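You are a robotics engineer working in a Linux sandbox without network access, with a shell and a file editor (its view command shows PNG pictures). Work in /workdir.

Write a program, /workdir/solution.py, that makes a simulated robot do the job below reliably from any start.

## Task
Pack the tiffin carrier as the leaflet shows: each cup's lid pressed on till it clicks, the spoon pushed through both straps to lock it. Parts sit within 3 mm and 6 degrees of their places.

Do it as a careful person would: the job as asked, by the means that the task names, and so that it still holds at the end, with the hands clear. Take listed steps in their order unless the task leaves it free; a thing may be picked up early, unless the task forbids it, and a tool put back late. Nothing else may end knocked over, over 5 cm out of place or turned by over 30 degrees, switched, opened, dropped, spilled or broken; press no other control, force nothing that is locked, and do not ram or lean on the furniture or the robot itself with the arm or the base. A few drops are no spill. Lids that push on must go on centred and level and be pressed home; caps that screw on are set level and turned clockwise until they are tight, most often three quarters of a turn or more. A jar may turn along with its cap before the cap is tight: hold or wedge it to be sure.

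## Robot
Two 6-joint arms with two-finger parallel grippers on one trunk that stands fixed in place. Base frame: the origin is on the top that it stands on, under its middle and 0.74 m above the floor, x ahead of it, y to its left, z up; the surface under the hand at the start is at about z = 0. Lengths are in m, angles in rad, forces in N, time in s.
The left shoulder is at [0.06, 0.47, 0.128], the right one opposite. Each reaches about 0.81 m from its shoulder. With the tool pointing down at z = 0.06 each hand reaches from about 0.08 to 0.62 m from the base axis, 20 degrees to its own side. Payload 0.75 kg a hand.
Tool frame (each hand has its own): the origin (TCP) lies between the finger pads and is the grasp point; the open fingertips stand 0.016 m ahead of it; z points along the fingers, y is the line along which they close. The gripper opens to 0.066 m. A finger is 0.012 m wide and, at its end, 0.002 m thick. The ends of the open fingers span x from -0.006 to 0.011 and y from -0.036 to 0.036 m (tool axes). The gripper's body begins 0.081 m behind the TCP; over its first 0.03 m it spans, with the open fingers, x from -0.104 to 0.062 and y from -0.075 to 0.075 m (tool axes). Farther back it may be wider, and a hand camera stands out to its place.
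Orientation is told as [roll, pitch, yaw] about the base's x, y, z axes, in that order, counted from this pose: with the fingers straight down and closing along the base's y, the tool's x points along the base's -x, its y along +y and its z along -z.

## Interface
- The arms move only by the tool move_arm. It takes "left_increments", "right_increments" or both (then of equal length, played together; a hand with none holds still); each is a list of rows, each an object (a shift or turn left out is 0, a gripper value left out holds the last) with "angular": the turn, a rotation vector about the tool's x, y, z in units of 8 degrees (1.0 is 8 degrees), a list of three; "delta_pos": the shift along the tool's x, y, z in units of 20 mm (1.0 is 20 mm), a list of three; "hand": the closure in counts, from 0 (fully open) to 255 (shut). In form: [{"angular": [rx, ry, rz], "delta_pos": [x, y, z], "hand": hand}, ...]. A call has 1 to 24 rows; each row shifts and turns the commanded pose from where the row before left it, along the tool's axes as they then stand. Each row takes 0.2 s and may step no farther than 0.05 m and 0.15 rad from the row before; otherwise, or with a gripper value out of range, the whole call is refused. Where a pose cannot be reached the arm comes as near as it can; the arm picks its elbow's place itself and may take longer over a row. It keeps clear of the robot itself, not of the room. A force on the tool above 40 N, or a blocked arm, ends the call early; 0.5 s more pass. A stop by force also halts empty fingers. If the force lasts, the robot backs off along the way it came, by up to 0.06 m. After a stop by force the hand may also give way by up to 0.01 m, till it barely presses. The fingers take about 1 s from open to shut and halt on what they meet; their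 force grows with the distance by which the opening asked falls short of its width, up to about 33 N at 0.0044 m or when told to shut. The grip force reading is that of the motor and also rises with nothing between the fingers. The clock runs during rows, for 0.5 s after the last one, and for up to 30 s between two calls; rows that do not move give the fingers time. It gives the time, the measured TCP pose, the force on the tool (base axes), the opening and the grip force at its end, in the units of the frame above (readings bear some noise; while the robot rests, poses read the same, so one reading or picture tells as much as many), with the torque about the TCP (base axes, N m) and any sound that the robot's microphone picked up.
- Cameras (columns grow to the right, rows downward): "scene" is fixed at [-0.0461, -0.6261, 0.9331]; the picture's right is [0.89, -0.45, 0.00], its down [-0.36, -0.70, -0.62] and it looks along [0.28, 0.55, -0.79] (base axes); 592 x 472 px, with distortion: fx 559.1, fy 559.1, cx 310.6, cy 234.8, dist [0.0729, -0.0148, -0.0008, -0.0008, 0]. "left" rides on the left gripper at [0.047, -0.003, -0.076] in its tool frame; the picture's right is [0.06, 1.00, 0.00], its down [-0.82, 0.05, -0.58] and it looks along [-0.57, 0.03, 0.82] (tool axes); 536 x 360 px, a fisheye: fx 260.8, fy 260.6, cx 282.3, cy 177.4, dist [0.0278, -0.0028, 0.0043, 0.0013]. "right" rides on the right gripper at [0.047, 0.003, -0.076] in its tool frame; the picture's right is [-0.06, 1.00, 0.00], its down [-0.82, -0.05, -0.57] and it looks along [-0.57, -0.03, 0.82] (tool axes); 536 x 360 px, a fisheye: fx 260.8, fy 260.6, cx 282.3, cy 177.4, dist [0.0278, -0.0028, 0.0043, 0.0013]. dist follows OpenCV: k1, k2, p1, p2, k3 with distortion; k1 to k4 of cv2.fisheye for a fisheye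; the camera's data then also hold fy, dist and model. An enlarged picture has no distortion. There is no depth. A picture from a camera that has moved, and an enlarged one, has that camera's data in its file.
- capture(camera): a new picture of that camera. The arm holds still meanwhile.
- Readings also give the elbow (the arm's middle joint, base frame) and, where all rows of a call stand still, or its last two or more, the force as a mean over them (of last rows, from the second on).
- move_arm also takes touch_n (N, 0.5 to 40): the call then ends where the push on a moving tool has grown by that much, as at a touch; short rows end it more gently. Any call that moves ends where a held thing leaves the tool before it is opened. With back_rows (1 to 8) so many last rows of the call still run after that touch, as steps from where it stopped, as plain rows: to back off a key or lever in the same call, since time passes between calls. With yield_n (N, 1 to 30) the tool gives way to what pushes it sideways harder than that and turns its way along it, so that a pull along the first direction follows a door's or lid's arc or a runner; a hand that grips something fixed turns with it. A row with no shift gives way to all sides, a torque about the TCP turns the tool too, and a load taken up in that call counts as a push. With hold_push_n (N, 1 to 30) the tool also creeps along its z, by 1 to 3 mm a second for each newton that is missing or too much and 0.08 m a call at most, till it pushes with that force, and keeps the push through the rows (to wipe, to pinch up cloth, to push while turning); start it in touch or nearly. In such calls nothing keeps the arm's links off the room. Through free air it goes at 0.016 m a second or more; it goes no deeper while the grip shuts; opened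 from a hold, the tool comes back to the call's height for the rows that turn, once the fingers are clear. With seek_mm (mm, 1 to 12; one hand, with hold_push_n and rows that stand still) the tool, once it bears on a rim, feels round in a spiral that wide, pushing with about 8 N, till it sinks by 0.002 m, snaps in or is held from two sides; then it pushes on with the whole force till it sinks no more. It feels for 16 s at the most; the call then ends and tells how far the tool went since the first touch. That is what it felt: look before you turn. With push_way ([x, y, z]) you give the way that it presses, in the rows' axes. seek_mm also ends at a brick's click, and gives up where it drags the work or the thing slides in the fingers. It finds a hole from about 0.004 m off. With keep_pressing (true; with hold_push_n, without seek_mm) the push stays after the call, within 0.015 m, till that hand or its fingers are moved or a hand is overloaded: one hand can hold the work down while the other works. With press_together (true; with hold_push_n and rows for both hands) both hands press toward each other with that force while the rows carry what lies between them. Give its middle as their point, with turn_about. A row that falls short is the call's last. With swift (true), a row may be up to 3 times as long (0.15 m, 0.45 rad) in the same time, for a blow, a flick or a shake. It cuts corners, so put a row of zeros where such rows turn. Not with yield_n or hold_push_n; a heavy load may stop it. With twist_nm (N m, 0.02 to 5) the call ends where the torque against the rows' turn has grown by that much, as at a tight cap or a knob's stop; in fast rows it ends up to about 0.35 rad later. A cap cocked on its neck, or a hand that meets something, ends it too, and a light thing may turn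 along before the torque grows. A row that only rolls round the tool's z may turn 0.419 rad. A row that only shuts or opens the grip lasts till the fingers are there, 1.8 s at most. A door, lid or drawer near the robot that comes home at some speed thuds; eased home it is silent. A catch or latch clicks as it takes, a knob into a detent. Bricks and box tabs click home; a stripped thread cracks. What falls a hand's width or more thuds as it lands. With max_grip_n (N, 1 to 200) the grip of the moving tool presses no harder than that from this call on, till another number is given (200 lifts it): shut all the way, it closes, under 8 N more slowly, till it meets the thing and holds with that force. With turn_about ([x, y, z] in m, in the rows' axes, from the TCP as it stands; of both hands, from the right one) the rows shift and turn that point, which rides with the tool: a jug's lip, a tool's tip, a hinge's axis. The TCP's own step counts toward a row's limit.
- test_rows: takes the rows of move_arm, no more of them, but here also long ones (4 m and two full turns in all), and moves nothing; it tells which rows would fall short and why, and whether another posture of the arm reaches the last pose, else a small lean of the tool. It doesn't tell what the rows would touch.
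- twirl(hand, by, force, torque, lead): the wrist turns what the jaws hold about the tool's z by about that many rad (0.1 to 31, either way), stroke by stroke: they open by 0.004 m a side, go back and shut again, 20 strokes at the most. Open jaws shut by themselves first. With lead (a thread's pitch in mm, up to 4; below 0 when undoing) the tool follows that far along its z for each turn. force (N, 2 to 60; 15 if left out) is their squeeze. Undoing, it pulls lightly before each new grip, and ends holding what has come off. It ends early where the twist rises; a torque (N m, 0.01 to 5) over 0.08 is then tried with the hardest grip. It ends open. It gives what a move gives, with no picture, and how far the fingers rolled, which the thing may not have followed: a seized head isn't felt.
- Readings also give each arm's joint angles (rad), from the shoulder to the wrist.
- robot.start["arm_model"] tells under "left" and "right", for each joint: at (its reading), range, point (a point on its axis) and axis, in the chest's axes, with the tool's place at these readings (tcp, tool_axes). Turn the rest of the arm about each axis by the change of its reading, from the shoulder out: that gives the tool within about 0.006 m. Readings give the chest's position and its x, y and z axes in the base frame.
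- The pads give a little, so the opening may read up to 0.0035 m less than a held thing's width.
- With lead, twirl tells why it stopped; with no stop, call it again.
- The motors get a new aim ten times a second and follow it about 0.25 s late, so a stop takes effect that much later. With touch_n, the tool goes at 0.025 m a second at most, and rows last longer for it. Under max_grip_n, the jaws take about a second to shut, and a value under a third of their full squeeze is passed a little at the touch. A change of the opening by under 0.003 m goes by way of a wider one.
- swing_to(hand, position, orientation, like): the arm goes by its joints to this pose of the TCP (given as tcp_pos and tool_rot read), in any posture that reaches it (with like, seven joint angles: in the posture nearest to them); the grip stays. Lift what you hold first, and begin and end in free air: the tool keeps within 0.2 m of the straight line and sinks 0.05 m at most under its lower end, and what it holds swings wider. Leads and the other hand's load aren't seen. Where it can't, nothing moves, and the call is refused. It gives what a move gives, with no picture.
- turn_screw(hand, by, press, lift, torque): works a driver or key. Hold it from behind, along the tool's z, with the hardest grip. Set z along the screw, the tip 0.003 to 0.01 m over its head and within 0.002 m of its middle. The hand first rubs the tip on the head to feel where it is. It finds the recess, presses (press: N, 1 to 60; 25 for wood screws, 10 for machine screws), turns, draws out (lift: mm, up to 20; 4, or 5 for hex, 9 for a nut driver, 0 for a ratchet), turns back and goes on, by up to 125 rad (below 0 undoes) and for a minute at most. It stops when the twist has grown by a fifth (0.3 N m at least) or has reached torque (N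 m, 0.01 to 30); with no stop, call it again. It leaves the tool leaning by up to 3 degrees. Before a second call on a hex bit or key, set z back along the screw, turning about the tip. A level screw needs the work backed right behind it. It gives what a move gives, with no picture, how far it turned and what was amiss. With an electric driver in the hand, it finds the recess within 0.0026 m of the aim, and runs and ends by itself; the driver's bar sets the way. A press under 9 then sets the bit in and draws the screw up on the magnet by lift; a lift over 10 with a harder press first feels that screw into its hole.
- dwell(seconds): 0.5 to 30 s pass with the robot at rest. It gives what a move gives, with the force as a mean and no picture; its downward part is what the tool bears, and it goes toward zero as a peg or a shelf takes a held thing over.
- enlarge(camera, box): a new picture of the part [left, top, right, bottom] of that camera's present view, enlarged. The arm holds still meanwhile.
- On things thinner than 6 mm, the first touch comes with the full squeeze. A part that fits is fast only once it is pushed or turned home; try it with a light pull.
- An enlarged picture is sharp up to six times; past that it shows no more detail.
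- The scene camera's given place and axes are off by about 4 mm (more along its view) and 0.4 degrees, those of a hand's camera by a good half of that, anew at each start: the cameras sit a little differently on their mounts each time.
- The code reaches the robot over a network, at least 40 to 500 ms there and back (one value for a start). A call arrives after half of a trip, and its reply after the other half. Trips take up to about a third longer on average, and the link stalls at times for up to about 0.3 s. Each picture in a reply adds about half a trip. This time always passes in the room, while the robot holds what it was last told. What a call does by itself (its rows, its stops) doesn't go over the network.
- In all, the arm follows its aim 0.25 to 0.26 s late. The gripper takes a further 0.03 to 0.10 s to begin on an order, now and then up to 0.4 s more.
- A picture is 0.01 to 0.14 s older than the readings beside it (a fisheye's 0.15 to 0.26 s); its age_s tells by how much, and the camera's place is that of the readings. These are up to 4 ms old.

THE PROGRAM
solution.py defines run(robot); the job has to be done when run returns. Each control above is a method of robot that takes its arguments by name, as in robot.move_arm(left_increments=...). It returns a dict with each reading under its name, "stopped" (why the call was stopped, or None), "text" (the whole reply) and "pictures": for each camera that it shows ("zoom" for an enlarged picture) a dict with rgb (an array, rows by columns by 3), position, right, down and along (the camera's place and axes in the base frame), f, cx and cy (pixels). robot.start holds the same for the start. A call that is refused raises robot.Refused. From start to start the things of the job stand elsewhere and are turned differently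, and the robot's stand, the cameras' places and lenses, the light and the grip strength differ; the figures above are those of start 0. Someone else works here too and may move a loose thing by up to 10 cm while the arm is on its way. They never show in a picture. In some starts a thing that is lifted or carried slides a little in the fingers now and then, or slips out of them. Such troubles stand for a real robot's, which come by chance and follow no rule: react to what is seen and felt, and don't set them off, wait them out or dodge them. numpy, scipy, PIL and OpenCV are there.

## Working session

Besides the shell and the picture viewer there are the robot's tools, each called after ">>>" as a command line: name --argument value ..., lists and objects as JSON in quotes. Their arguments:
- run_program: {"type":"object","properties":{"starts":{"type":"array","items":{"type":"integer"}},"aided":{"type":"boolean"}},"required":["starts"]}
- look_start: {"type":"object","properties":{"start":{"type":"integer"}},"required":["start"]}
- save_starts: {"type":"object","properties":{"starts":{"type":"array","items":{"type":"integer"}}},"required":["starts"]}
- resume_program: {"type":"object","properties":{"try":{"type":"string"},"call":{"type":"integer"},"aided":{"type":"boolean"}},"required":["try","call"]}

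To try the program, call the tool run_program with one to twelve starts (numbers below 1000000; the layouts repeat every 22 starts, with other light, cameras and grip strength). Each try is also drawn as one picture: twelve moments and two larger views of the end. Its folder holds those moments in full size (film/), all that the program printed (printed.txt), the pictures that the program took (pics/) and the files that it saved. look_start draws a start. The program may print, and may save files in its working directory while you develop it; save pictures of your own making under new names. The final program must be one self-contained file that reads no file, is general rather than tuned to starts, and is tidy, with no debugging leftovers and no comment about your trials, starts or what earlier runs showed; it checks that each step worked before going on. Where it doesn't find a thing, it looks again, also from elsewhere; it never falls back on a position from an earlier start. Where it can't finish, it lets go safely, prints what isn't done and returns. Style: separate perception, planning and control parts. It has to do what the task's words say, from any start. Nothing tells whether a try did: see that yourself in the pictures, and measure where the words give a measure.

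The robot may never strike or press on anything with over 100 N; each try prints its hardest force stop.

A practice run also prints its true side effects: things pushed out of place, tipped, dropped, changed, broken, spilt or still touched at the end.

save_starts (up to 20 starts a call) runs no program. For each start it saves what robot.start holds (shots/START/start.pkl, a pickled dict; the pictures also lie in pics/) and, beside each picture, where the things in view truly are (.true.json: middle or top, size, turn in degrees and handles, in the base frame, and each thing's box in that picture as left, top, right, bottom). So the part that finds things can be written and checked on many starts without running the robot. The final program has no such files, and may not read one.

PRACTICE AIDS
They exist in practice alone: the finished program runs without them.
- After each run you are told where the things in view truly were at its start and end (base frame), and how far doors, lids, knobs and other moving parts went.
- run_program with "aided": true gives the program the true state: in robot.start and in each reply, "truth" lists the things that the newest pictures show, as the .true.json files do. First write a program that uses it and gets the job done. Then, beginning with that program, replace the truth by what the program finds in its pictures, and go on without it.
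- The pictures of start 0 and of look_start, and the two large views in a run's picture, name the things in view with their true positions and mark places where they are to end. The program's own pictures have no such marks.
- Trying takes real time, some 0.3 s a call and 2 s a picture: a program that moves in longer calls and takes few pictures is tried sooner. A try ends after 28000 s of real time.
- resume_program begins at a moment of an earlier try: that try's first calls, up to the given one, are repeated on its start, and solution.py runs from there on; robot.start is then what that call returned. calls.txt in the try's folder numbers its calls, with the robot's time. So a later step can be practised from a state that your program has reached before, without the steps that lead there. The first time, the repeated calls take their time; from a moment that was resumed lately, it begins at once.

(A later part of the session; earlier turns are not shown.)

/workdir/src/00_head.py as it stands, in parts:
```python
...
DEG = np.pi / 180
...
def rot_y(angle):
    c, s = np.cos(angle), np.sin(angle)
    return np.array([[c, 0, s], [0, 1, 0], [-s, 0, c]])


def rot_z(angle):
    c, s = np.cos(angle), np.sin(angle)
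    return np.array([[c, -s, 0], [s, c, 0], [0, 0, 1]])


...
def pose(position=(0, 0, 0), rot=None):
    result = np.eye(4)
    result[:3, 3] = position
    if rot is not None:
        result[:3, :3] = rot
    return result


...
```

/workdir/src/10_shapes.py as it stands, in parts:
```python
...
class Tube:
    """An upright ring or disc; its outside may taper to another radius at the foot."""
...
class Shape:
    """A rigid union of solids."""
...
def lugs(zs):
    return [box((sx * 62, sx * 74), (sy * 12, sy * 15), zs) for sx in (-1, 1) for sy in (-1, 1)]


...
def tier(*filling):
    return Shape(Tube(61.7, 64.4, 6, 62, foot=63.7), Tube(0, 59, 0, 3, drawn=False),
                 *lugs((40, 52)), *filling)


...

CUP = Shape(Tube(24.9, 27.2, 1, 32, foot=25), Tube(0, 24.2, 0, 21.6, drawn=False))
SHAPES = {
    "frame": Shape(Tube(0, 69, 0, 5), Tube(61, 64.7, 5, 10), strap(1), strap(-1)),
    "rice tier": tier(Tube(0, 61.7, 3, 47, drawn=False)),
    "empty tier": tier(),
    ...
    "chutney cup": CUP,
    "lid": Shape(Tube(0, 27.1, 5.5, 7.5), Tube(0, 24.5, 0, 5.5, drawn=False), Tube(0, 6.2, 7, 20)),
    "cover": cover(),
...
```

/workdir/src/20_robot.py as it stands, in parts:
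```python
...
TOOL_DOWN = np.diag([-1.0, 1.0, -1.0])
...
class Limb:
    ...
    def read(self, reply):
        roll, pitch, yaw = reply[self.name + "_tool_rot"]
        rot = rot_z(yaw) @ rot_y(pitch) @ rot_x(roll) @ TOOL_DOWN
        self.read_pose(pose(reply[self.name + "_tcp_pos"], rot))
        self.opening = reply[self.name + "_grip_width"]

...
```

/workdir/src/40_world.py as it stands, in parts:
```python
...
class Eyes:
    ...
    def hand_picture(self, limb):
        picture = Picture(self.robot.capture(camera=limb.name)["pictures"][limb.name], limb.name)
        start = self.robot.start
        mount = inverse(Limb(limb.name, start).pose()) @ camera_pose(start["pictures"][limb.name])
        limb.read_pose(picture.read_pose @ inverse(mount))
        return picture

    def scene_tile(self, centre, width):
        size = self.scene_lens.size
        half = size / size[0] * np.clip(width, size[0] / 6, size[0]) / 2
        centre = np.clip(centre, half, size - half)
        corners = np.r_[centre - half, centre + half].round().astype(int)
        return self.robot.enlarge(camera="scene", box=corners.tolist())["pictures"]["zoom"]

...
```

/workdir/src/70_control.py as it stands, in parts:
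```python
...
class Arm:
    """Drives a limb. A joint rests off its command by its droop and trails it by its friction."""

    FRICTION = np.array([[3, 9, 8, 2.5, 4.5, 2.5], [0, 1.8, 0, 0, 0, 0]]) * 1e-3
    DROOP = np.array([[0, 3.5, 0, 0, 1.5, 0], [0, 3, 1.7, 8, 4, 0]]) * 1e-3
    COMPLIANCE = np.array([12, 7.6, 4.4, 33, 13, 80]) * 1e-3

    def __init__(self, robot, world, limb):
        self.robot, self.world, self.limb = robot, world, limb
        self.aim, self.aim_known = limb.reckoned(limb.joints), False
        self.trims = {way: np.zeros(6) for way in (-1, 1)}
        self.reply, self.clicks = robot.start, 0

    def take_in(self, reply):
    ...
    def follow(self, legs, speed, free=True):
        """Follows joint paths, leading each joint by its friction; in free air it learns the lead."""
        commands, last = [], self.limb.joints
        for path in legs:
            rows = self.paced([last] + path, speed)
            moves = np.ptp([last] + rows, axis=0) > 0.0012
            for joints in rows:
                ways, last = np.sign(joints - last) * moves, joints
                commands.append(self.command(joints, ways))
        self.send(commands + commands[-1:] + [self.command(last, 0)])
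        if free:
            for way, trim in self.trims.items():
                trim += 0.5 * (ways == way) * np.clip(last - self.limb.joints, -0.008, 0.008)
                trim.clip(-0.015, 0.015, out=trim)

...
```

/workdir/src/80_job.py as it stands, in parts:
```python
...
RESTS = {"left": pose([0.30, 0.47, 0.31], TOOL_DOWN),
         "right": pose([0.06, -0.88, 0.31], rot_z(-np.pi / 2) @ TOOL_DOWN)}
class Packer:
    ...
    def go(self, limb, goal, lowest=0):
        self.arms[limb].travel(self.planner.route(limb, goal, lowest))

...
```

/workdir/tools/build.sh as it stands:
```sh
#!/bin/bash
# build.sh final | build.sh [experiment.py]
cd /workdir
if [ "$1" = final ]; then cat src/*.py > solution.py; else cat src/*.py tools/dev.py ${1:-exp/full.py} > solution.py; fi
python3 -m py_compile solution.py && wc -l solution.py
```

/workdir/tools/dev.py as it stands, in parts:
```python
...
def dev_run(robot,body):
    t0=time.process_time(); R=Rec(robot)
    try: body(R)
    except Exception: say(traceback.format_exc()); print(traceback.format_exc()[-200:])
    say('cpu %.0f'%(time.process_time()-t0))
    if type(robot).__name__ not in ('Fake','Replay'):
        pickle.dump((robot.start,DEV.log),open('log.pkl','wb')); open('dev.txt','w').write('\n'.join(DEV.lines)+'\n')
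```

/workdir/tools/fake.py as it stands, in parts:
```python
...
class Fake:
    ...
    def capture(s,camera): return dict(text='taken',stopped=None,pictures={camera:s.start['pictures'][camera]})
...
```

```bash
cd /workdir && ls runs runs/010_start10 && head -c 9000 runs/010_start10/dev.txt
```

```text
runs:
003_start0
004_start0
005_start0
005_start11
005_start15
005_start3
006_start16
006_start17
006_start33
007_start17
008_start0
008_start10
009_start10
009_start5
010_start10
010_start13
010_start5
010_start7

runs/010_start10:
calls.txt
dev.txt
film
film.png
log.pkl
pics
printed.txt
solution.py
  2     6   mv l [302 469 309] miss [ 1.6 -1.4 -0.7] dq [-3.3  6.4 -2.9 -3.1 -0.5 -6.1] F [11.3, -0.5, 10.0]
  5    14   mv r [  60 -880  309] miss [ 0.5 -0.1 -1.5] dq [ 0.2 -3.7 10.7  2.1 -9.   3.2] F [0.6, 4.2, -4.9]
 16    14    fit left mount n 198 q 0.71 sur 3 [ 2.6 -1.2 -2.9 -4.5 -1.2  2.7]
 16    14    fit left align n 1062 q 0.52 sur 10 [ -1.8 -26.5  10.  -87.2  29.3  33.9]
 16    14    see left cover True n 190 q 0.81 sur 1 [-1.3 -1.2 -1. ] [-0.2 -0.1 -0.8] err [-0.2 -0.2 -0. ] yaw -0.8 tilt 0.0/0
 16    14    see left rice tier True n 55 q 0.78 sur 3 [-0.4 -0.6  0.6] [-0.   0.2 -0.1] err [-0.2 -0.2  0. ] yaw -0.1 tilt 0.0/0
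 16    14    see left empty tier True n 73 q 0.57 sur 8 [-0.6  3.8 -1.3] [-0.   0.2  0.1] err [-0.5  1.5 -0. ] yaw -0.2 tilt 0.0/0
 16    14    see left empty tier True n 155 q 0.59 sur 5 [-1.8 -0.4 -0.9] [-0.2 -0.1  0.2] err [-0.9 -0.3 -0. ] yaw 0.1 tilt 0.0/0
 16    14    see left frame True n 288 q 0.66 sur 4 [-0.8  0.4  0.8] [-0.2 -0.1 -1. ] err [-0.3  0.2 -0.3] yaw -0.9 tilt 0.0/0
 16    14    see left leaflet False n 140 q 0.35 sur 10 [-0.  -0.3  1. ] [ 0.3 -0.2  0. ] 
 16    14 == take rice tier left cost 0.4/0.0
 17    19   grip 66.0 -> 66.0 0.0
 18    24   mv l [147 325 135] miss [ 1.5  0.1 -0.3] dq [ 7.4  5.7 -2.3  0.6  0.1  5.1] F [5.4, -7.7, 4.2]
 19    24    fit left mount n 198 q 0.67 sur 0 [-0.1 -0.1 -0.1 -0.   1.2  1.2]
 19    24    fit left align n 442 q 0.72 sur 3 [ 0.7  6.6 -2.  -6.8 11.9 -4.1]
 19    24    see left rice tier True n 139 q 0.86 sur 3 [1.1 0.4 1.1] [-0.   0.1  0.2] err [ 0.3 -0.8  0. ] yaw 0.2 tilt 0.0/0
 19    24    see left pickle cup True n 71 q 0.60 sur 6 [-0.3  0.8 -0.9] [ 0.2 -0.2 -0.1] err [-0.2  0.3 -0. ] tilt 0.0/0
 19    24    see left pickle cup True n 47 q 0.91 sur 9 [-0.3 -0.5  0. ] [ 0.  -0.  -0.1] err [-0.1 -0.3 -0. ] tilt 0.0/0
 20    27   grip 18.0 -> 18.0 0.1
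 21    29   mv l [146 325  91] miss [ 0.5 -0.1 -0.5] dq [ 0.5 -0.5  2.1  1.4 -4.8  0.7] F [-1.1, 0.9, -1.3]
 22    29    see left rice tier True n 243 q 0.85 sur 4 [ 0.7 -0.3  0.8] [ 0.2  0.2 -0. ] err [ 0.3 -0.8  0. ] yaw 0.2 tilt 0.0/0
 23    31   mv l [145 325  68] miss [-0.3  0.1 -0. ] dq [-1.1 -4.   2.6  0.2 -2.3 -0.7] F [1.5, 1.8, -1.2]
 24    33   mv l [146 325  65] miss [0.4 0.1 0.3] dq [ 2.3  2.5 -2.8  0.1  3.8  7.5] F [1.3, -5.7, 0.9]
 25    34   grip 0.0 -> 3.4 32.5
 26    37   mv l [145 326 104] miss [-0.5  1.2 -1.6] dq [1.5 4.  3.3 0.1 0.9 0.2] F [3.0, -0.5, -6.3]
 27    37    see left rice tier True n 206 q 0.79 sur 1 [-0.6 -0.4 -1.1] [-0.7  1.5  0.4] err [-0.2 -1.2  0.1] yaw 1.6 tilt 1.6/1
 27    37 inhand [-1.7  1.6 -1.3 23.1 17.5 -2.1]
 29    43   mv l [312 128 294] miss [-1.9  0.8  2.9] dq [ -0.8 -10.3   5.   -3.3  -2.2   4.2] F [-11.6, 14.8, -17.9]
 30    43    see left rice tier True n 220 q 0.74 sur 26 [ 1.9  0.7 -1.7] [ 0.4  0.8 -3.1] err [ 0.3 -0.8 -1.8] yaw -1.2 tilt 0.6/1
 30    43    see left frame True n 107 q 0.64 sur 3 [ 0.2 -0.2  2.1] [-0.3 -0.2 -0.8] err [-0.2  0.2 -0.3] yaw -0.8 tilt 0.0/0
 31    43    see scene frame True n 806 q 0.78 sur 2 [-4.5 -7.5 -6.9] [-0.5  0.3  0.2] err [-0.1  0.2 -0.3] yaw -0.7 tilt 0.0/0
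 31    43    see scene rice tier True n 338 q 0.81 sur 13 [-0.3 -0.2  4.1] [ 0.9 -1.4  1.8] err [ 0.2 -0.   0.1] yaw 0.4 tilt 0.6/1
 32    46   mv l [313 123 273] miss [ 0.2 -2.1 -5.1] dq [-1.6  8.9  4.5 -2.5 -5.3  0.4] F [12.2, -14.9, 5.7]
 33    48   mv l [313 126 279] miss [-0.1  0.3  0.5] dq [ 0.1 -1.8  1.2  0.2 -0.6  0.3] F [7.0, -6.8, 2.1]
 34    48    see left rice tier True n 229 q 0.76 sur 8 [ 0.6  0.3 -0.1] [-0.4  0.7 -1.7] err [ 0.6 -0.  -0. ] yaw -0.1 tilt 0.2/0
 34    48    see left frame True n 112 q 0.66 sur 3 [ 0.4 -1.2  0.2] [-0.  -0.   0.6] err [-0.1  0.  -0.3] yaw -0.8 tilt 0.0/0
 35    48    see scene frame True n 805 q 0.82 sur 1 [-0.3 -0.2 -0.1] [-0.1  0.1 -0.1] err [-0.1  0.  -0.3] yaw -0.8 tilt 0.0/0
 35    48    see scene rice tier True n 332 q 0.85 sur 7 [-0.4 -0.1  0.6] [ 0.2 -1.   0. ] err [0.5 0.1 0. ] yaw -0.0 tilt 0.1/0
 35    48 inhand [ -1.3   1.3  -3.6  26.3   0.4 -32.4]
 36    50   mv l [313 125 276] miss [-0.8  0.   0.4] dq [-1.4  0.4 -2.1  0.   4.   1.7] F [-4.4, 4.9, -10.4]
 37    51   mv l [313 125 274] miss [-0.  -0.3 -0.8] dq [-1.1  0.1  2.8  1.4 -2.6 -2.3] F [-3.1, 5.4, -12.6]
 38    52   mv l [313 125 275] miss [-0.8 -0.4 -0.2] dq [-1.4 -1.6  3.  -1.5 -2.  -3.3] F [-5.5, 7.0, -14.5]
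 39    54   mv l [314 125 276] miss [0.4 0.1 0.4] dq [ 0.9 -0.  -1.1  0.4 -0.1  1.3] F [4.8, -3.5, -1.5]
 40    56   mv l [313 125 265] miss [ 0.  -0.  -0.9] dq [-0.5 -1.9  6.   1.1 -5.7 -1.6] F [3.8, -5.0, -3.5]
 41    58   mv l [313 125 237] miss [-0.2  0.2  0.7] dq [-0.4 -1.3 -0.6  0.7  1.1  3.3] F [1.6, -2.0, -4.6]
 42    61   mv l [313 126 206] miss [-0.6  0.9 -0.5] dq [ 0.4 -4.2  7.6 -0.7 -4.  -0.6] F [3.2, -3.8, -2.6]
 43    64   mv l [314 124 177] miss [ 0.4 -0.9  0.9] dq [-0.8  1.9 -5.9  0.6  2.1  0.2] F [2.7, -2.3, -4.0]
 44    66   mv l [314 125 147] miss [ 0.2 -0.2  0.4] dq [-0.1  0.9 -2.8  0.7  2.4 -0.1] F [6.5, -6.7, -1.1]
 45    69   mv l [313 125 117] miss [-0.   0.2  0.9] dq [-0.  -1.7 -0.7  0.6  2.   3.8] F [5.3, -4.5, -2.6]
 46    72   mv l [313 125  87] miss [ 0.  -0.5  0.2] dq [-1.4  3.5 -6.2  1.6  6.6 -0.9] F [5.0, -4.4, -4.2]
 47    74   mv l [313 124  81] miss [-0.  -1.  -0.7] dq [-1.1  3.3 -2.6 -0.9 -0.4 -0.2] F [2.4, -2.5, -4.2]
 48    75   mv l [313 125  77] miss [-0.3 -0.   0.1] dq [-0.3 -2.   3.  -0.5 -3.4 -0.3] F [-0.8, 1.7, -7.2]
 49    77   mv l [313 126  72] miss [-0.4  0.3  0.4] dq [-0.7 -4.1  4.9  0.9 -4.2  1. ] F [-7.5, 9.1, -8.6]
 50    78   press [-0. -0. -3.] off [-0.4  0.2  0.1 -0.2 -2.3 -2. ] F [-2.7, 4.8, 9.7]
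 50    78 err [ 0.6 -0.9  0.2] yaw 0.1 tilt 0.1/0
 53    81   grip 10.0 -> 10.2 0.1
 54    83   mv l [314 125 125] miss [ 0.  -0.5  2.3] dq [-1.1 -4.9 -0.8  1.  -1.   0.4] F [-0.5, 0.7, -2.0]
 55    83    see left rice tier True n 134 q 0.95 sur 2 [0.1 1.1 2.3] [-1.4  0.7 -1. ] err [ 0.1 -0.7  2.6] yaw -0.2 tilt 1.4/0
 55    83    see left frame True n 321 q 0.82 sur 7 [0.7 0.7 0.1] [-0.1 -0.1 -1.5] err [ 1.  -0.  -0.3] yaw 0.1 tilt 0.0/0
 56    83    see scene frame True n 615 q 0.70 sur 22 [-1.8 -1.5 -0.4] [ 0.1 -0.  -0.4] err [-0.7 -1.8 -0.3] yaw -0.4 tilt 0.0/0
 56    83    see scene rice tier True n 277 q 0.76 sur 6 [ 0.6 -0.  -2.2] [ 1.2 -0.1  0.7] err [-1.8 -2.1  1.7] yaw -0.0 tilt 0.6/0
 56    83 seat [-0.7 -1.2  1.7 -8.2 -7.1  5.9] [([0.375, 0.136, 0.102], [0.0, 0.203], -84.0, 0), ([0.375, 0.137, 0.036], [0.005, 0.067], -84.0, 0)]
 56    83 == take empty tier left cost 0.5/0.0
 57    86   grip 66.0 -> 65.7 0.1
 59    97   mv l [491 321 133] miss [ 1.2 -0.1  3.1] dq [ 0.6 -2.7 -6.4 -0.   2.4  3.9] F [11.2, -3.5, 4.9]
 60    97    fit left mount n 198 q 0.79 sur 0 [-0.1  0.1 -0.1 -2.5 -0.5  0.2]
 60    97    fit left align n 441 q 0.57 sur 1 [ 0.4 -0.6 -1.5  2.5  4.6 -2.3]
 60    97    see left empty tier True n 160 q 0.85 sur 3 [ 0.4 -0.4 -0.7] [ 0.1 -0.3 -0.3] err [-0.1  1.4 -0. ] yaw -0.5 tilt 0.0/0
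 60    97    see left empty tier True n 165 q 0.76 sur 8 [0.3 1.4 1.8] [ 0.4 -0.1  0.9] err [-1.   0.3  0. ] yaw 1.0 tilt 0.0/0
 61    99   grip 18.0 -> 18.3 0.0
 62   101   mv l [490 320  85] miss [-0.1 -0.3 -0.5] dq [ 0.   3.  -3.1 -1.7  3.9  5.1] F [-10.7, 3.5, -5.4]
 63   101    see left empty tier True n 250 q 0.79 sur 4 [ 0.2 -1.   0.3] [-0.   0.1 -0.3] err [-0.1  0.8 -0. ] yaw -0.5 tilt 0.0/0
 64   103   mv l [491 319  62] miss [ 0.3 -0.7 -0.7] dq [-1.2  3.7 -3.6 -0.4  1.9  0.8] F [2.1, -2.0, -1.4]
 65   105   mv l [490 320  59] miss [-0.5 -0.1 -1.1] dq [-1.2 -0.2  4.2  1.5 -4.2  1. ] F [-8.1, 2.9, -4.3]
 66   106   mv l [491 320  60] miss [ 0.7 -0.3  0.3] dq [ 0.7 -0.4 -0.4 -2.1 -3.1  5.1] F [2.3, -0.8, -0.2]
 67   108   mv l [491 320  60] miss [0.3 0.4 0.4] dq [ 0.9  0.1 -1.6  0.4  1.9  3.1] F [5.6, -2.1, 0.8]
 68   109   grip 0.0 -> 3.1 32.9
 69   111   mv l [490 320 100] miss [-0.1 -0.3 -0.1] dq [-0.2 -0.5  1.  -1.2 -1.5 -4.6] F [13.5, -4.8, 0.0]
 70   111    see left empty tier True n 186 q 0.80 sur 1 [ 0.5 -0.2  1.1] [-1.6 -0.4 -0.7] err [-0.3 -0.3  0.1] yaw -0.1 tilt 1.9/1
 70   111 inhand [  1.3   0.8  -0.1   5.6 -26.2 -11.8]
 73   122   mv l [314 125 284] miss [ 1.8  0.6 -1.7] dq [ 3.8  1.5  3.7  0.5 -4.1 -0.3] F [0.3, -0.6, -5.1]
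 74   122    see left empty tier True n 183 q 0.79 sur 10 [-0.1 -0.5  0.9] [-1.2 -0.3  0.3] err [-0.3  0.7  1.3] yaw -0.1 tilt 0.5/1
 74   122    see left frame True n 86 q 0.55 sur 2 [ 1.5 -1.3  0.2] [-0.1 -0.1  0.1] err [-0.7 -1.7 -0.3] yaw -0.4 tilt 0.0/0
 75   122    see scene frame True n 937 q 0.75 sur 10 [ 1.2  1.7 -0.1] [ 0.  -0.   0.2] err [-0.3 -1.  -0.3] yaw -0.3 tilt 0.0/0
 75   122    see scene empty tier True n 323 q 0.84 sur 11 [ 1.3 -1.4  0.6] [-0.1 -0.5  0.2] err [0.3 0.9 0.8] yaw 0.2 tilt 0.5/1
 76   125   mv l [313 128 270] miss [-0.1  1.8 -0.3] dq [ 1.7 -4.1  6.9  1.6 -0.1  2. ] F [-6.8, 8.1, -12.2]
 77   126   mv l [311 126 272] miss [-1.4  0.3  1.9] dq [-2.2 -5.4  1.4  0.1  0.4 -0.4] F [-3.7, 2.9, -6.8]
 78   128  
```

View /workdir/start0/pics/000_scene.png

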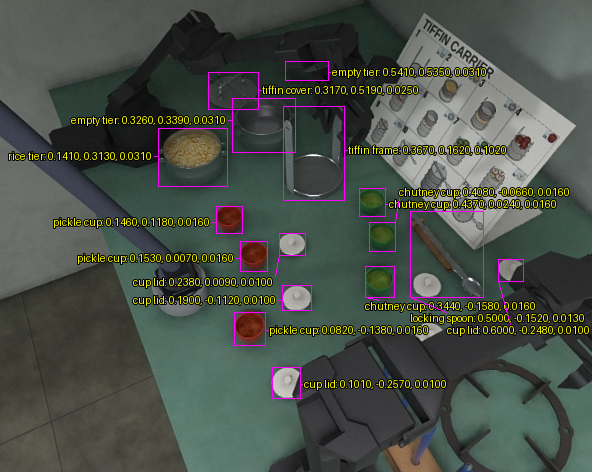

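```bash
cd /workdir && python3 - <<'E'
import re
def sub(f,a,b):
    s=open(f).read(); assert a in s,(f,a); open(f,'w').write(s.replace(a,b))
f='src/10_shapes.py'
sub(f,'''    return Shape(Tube(61.7, 64.4, 6, 62, foot=63.7), Tube(0, 59, 0, 3, drawn=False),
                 *lugs((40, 52)), *filling)''','''    return Shape(Tube(61.5, 63.9, 6.2, 62), Tube(0, 61.5, 0, 6, foot=58, drawn=False),
                 *lugs((40.5, 52.3)), *filling)''')
sub(f,'Tube(24.9, 27.2, 1, 32, foot=25)','Tube(24.8, 27.3, 2, 32, foot=24.4)')
sub(f,'Tube(0, 69, 0, 5), Tube(61, 64.7, 5, 10)','Tube(0, 68.8, 0, 5.2), Tube(61.5, 64.5, 5, 9.3)')
sub(f,'Tube(0, 61.7, 3, 47','Tube(0, 61.5, 3, 47')
sub(f,'Shape(Tube(0, 27.1, 5.5, 7.5), Tube(0, 24.5, 0, 5.5, drawn=False), Tube(0, 6.2, 7, 20))','Shape(Tube(0, 26.8, 4.8, 8.8), Tube(0, 24.5, 0, 5, drawn=False), Tube(0, 6.1, 8.5, 20.4))')
f='src/70_control.py'
sub(f,'[12, 7.6, 4.4, 33, 13, 80]','[7, 4.2, 2, 25, 12, 60]')
sub(f,'trim += 0.5 *','trim += 0.3 *')
E
cat > exp/e2.py <<'E'
def tiles(P):
    size=P.eyes.scene_lens.size
    return [P.eyes.scene_tile(size*np.array([u,v]),size[0]*0.37) for v in (0,.5,1) for u in (0,.5,1)]
def view(x,y,yaw,lean=0): return pose([x,y,0.31],rot_z(yaw*DEG)@rot_y(lean*DEG)@TOOL_DOWN)
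def body(R):
    P=Packer(R); w=P.world
    for limb in w.limbs.values(): P.go(limb,RESTS[limb.name],0.31)
    R.capture(camera='scene'); tiles(P)
    L,Q=w.limbs.values()
    P.eyes.hand_picture(L); P.eyes.hand_picture(Q)
    for limb,v in ((L,view(.27,.45,85,10)),(L,view(.24,.27,-105,10)),(Q,view(.28,-.46,100,10)),(Q,view(.36,-.33,35,10))):
        P.go(limb,v,0.31); P.eyes.hand_picture(limb)
def run(robot): dev_run(robot,body)
E
tools/build.sh exp/e2.py && python3 tools/fake.py 0
```

```text
1387 solution.py
 21    32 cpu 0
```

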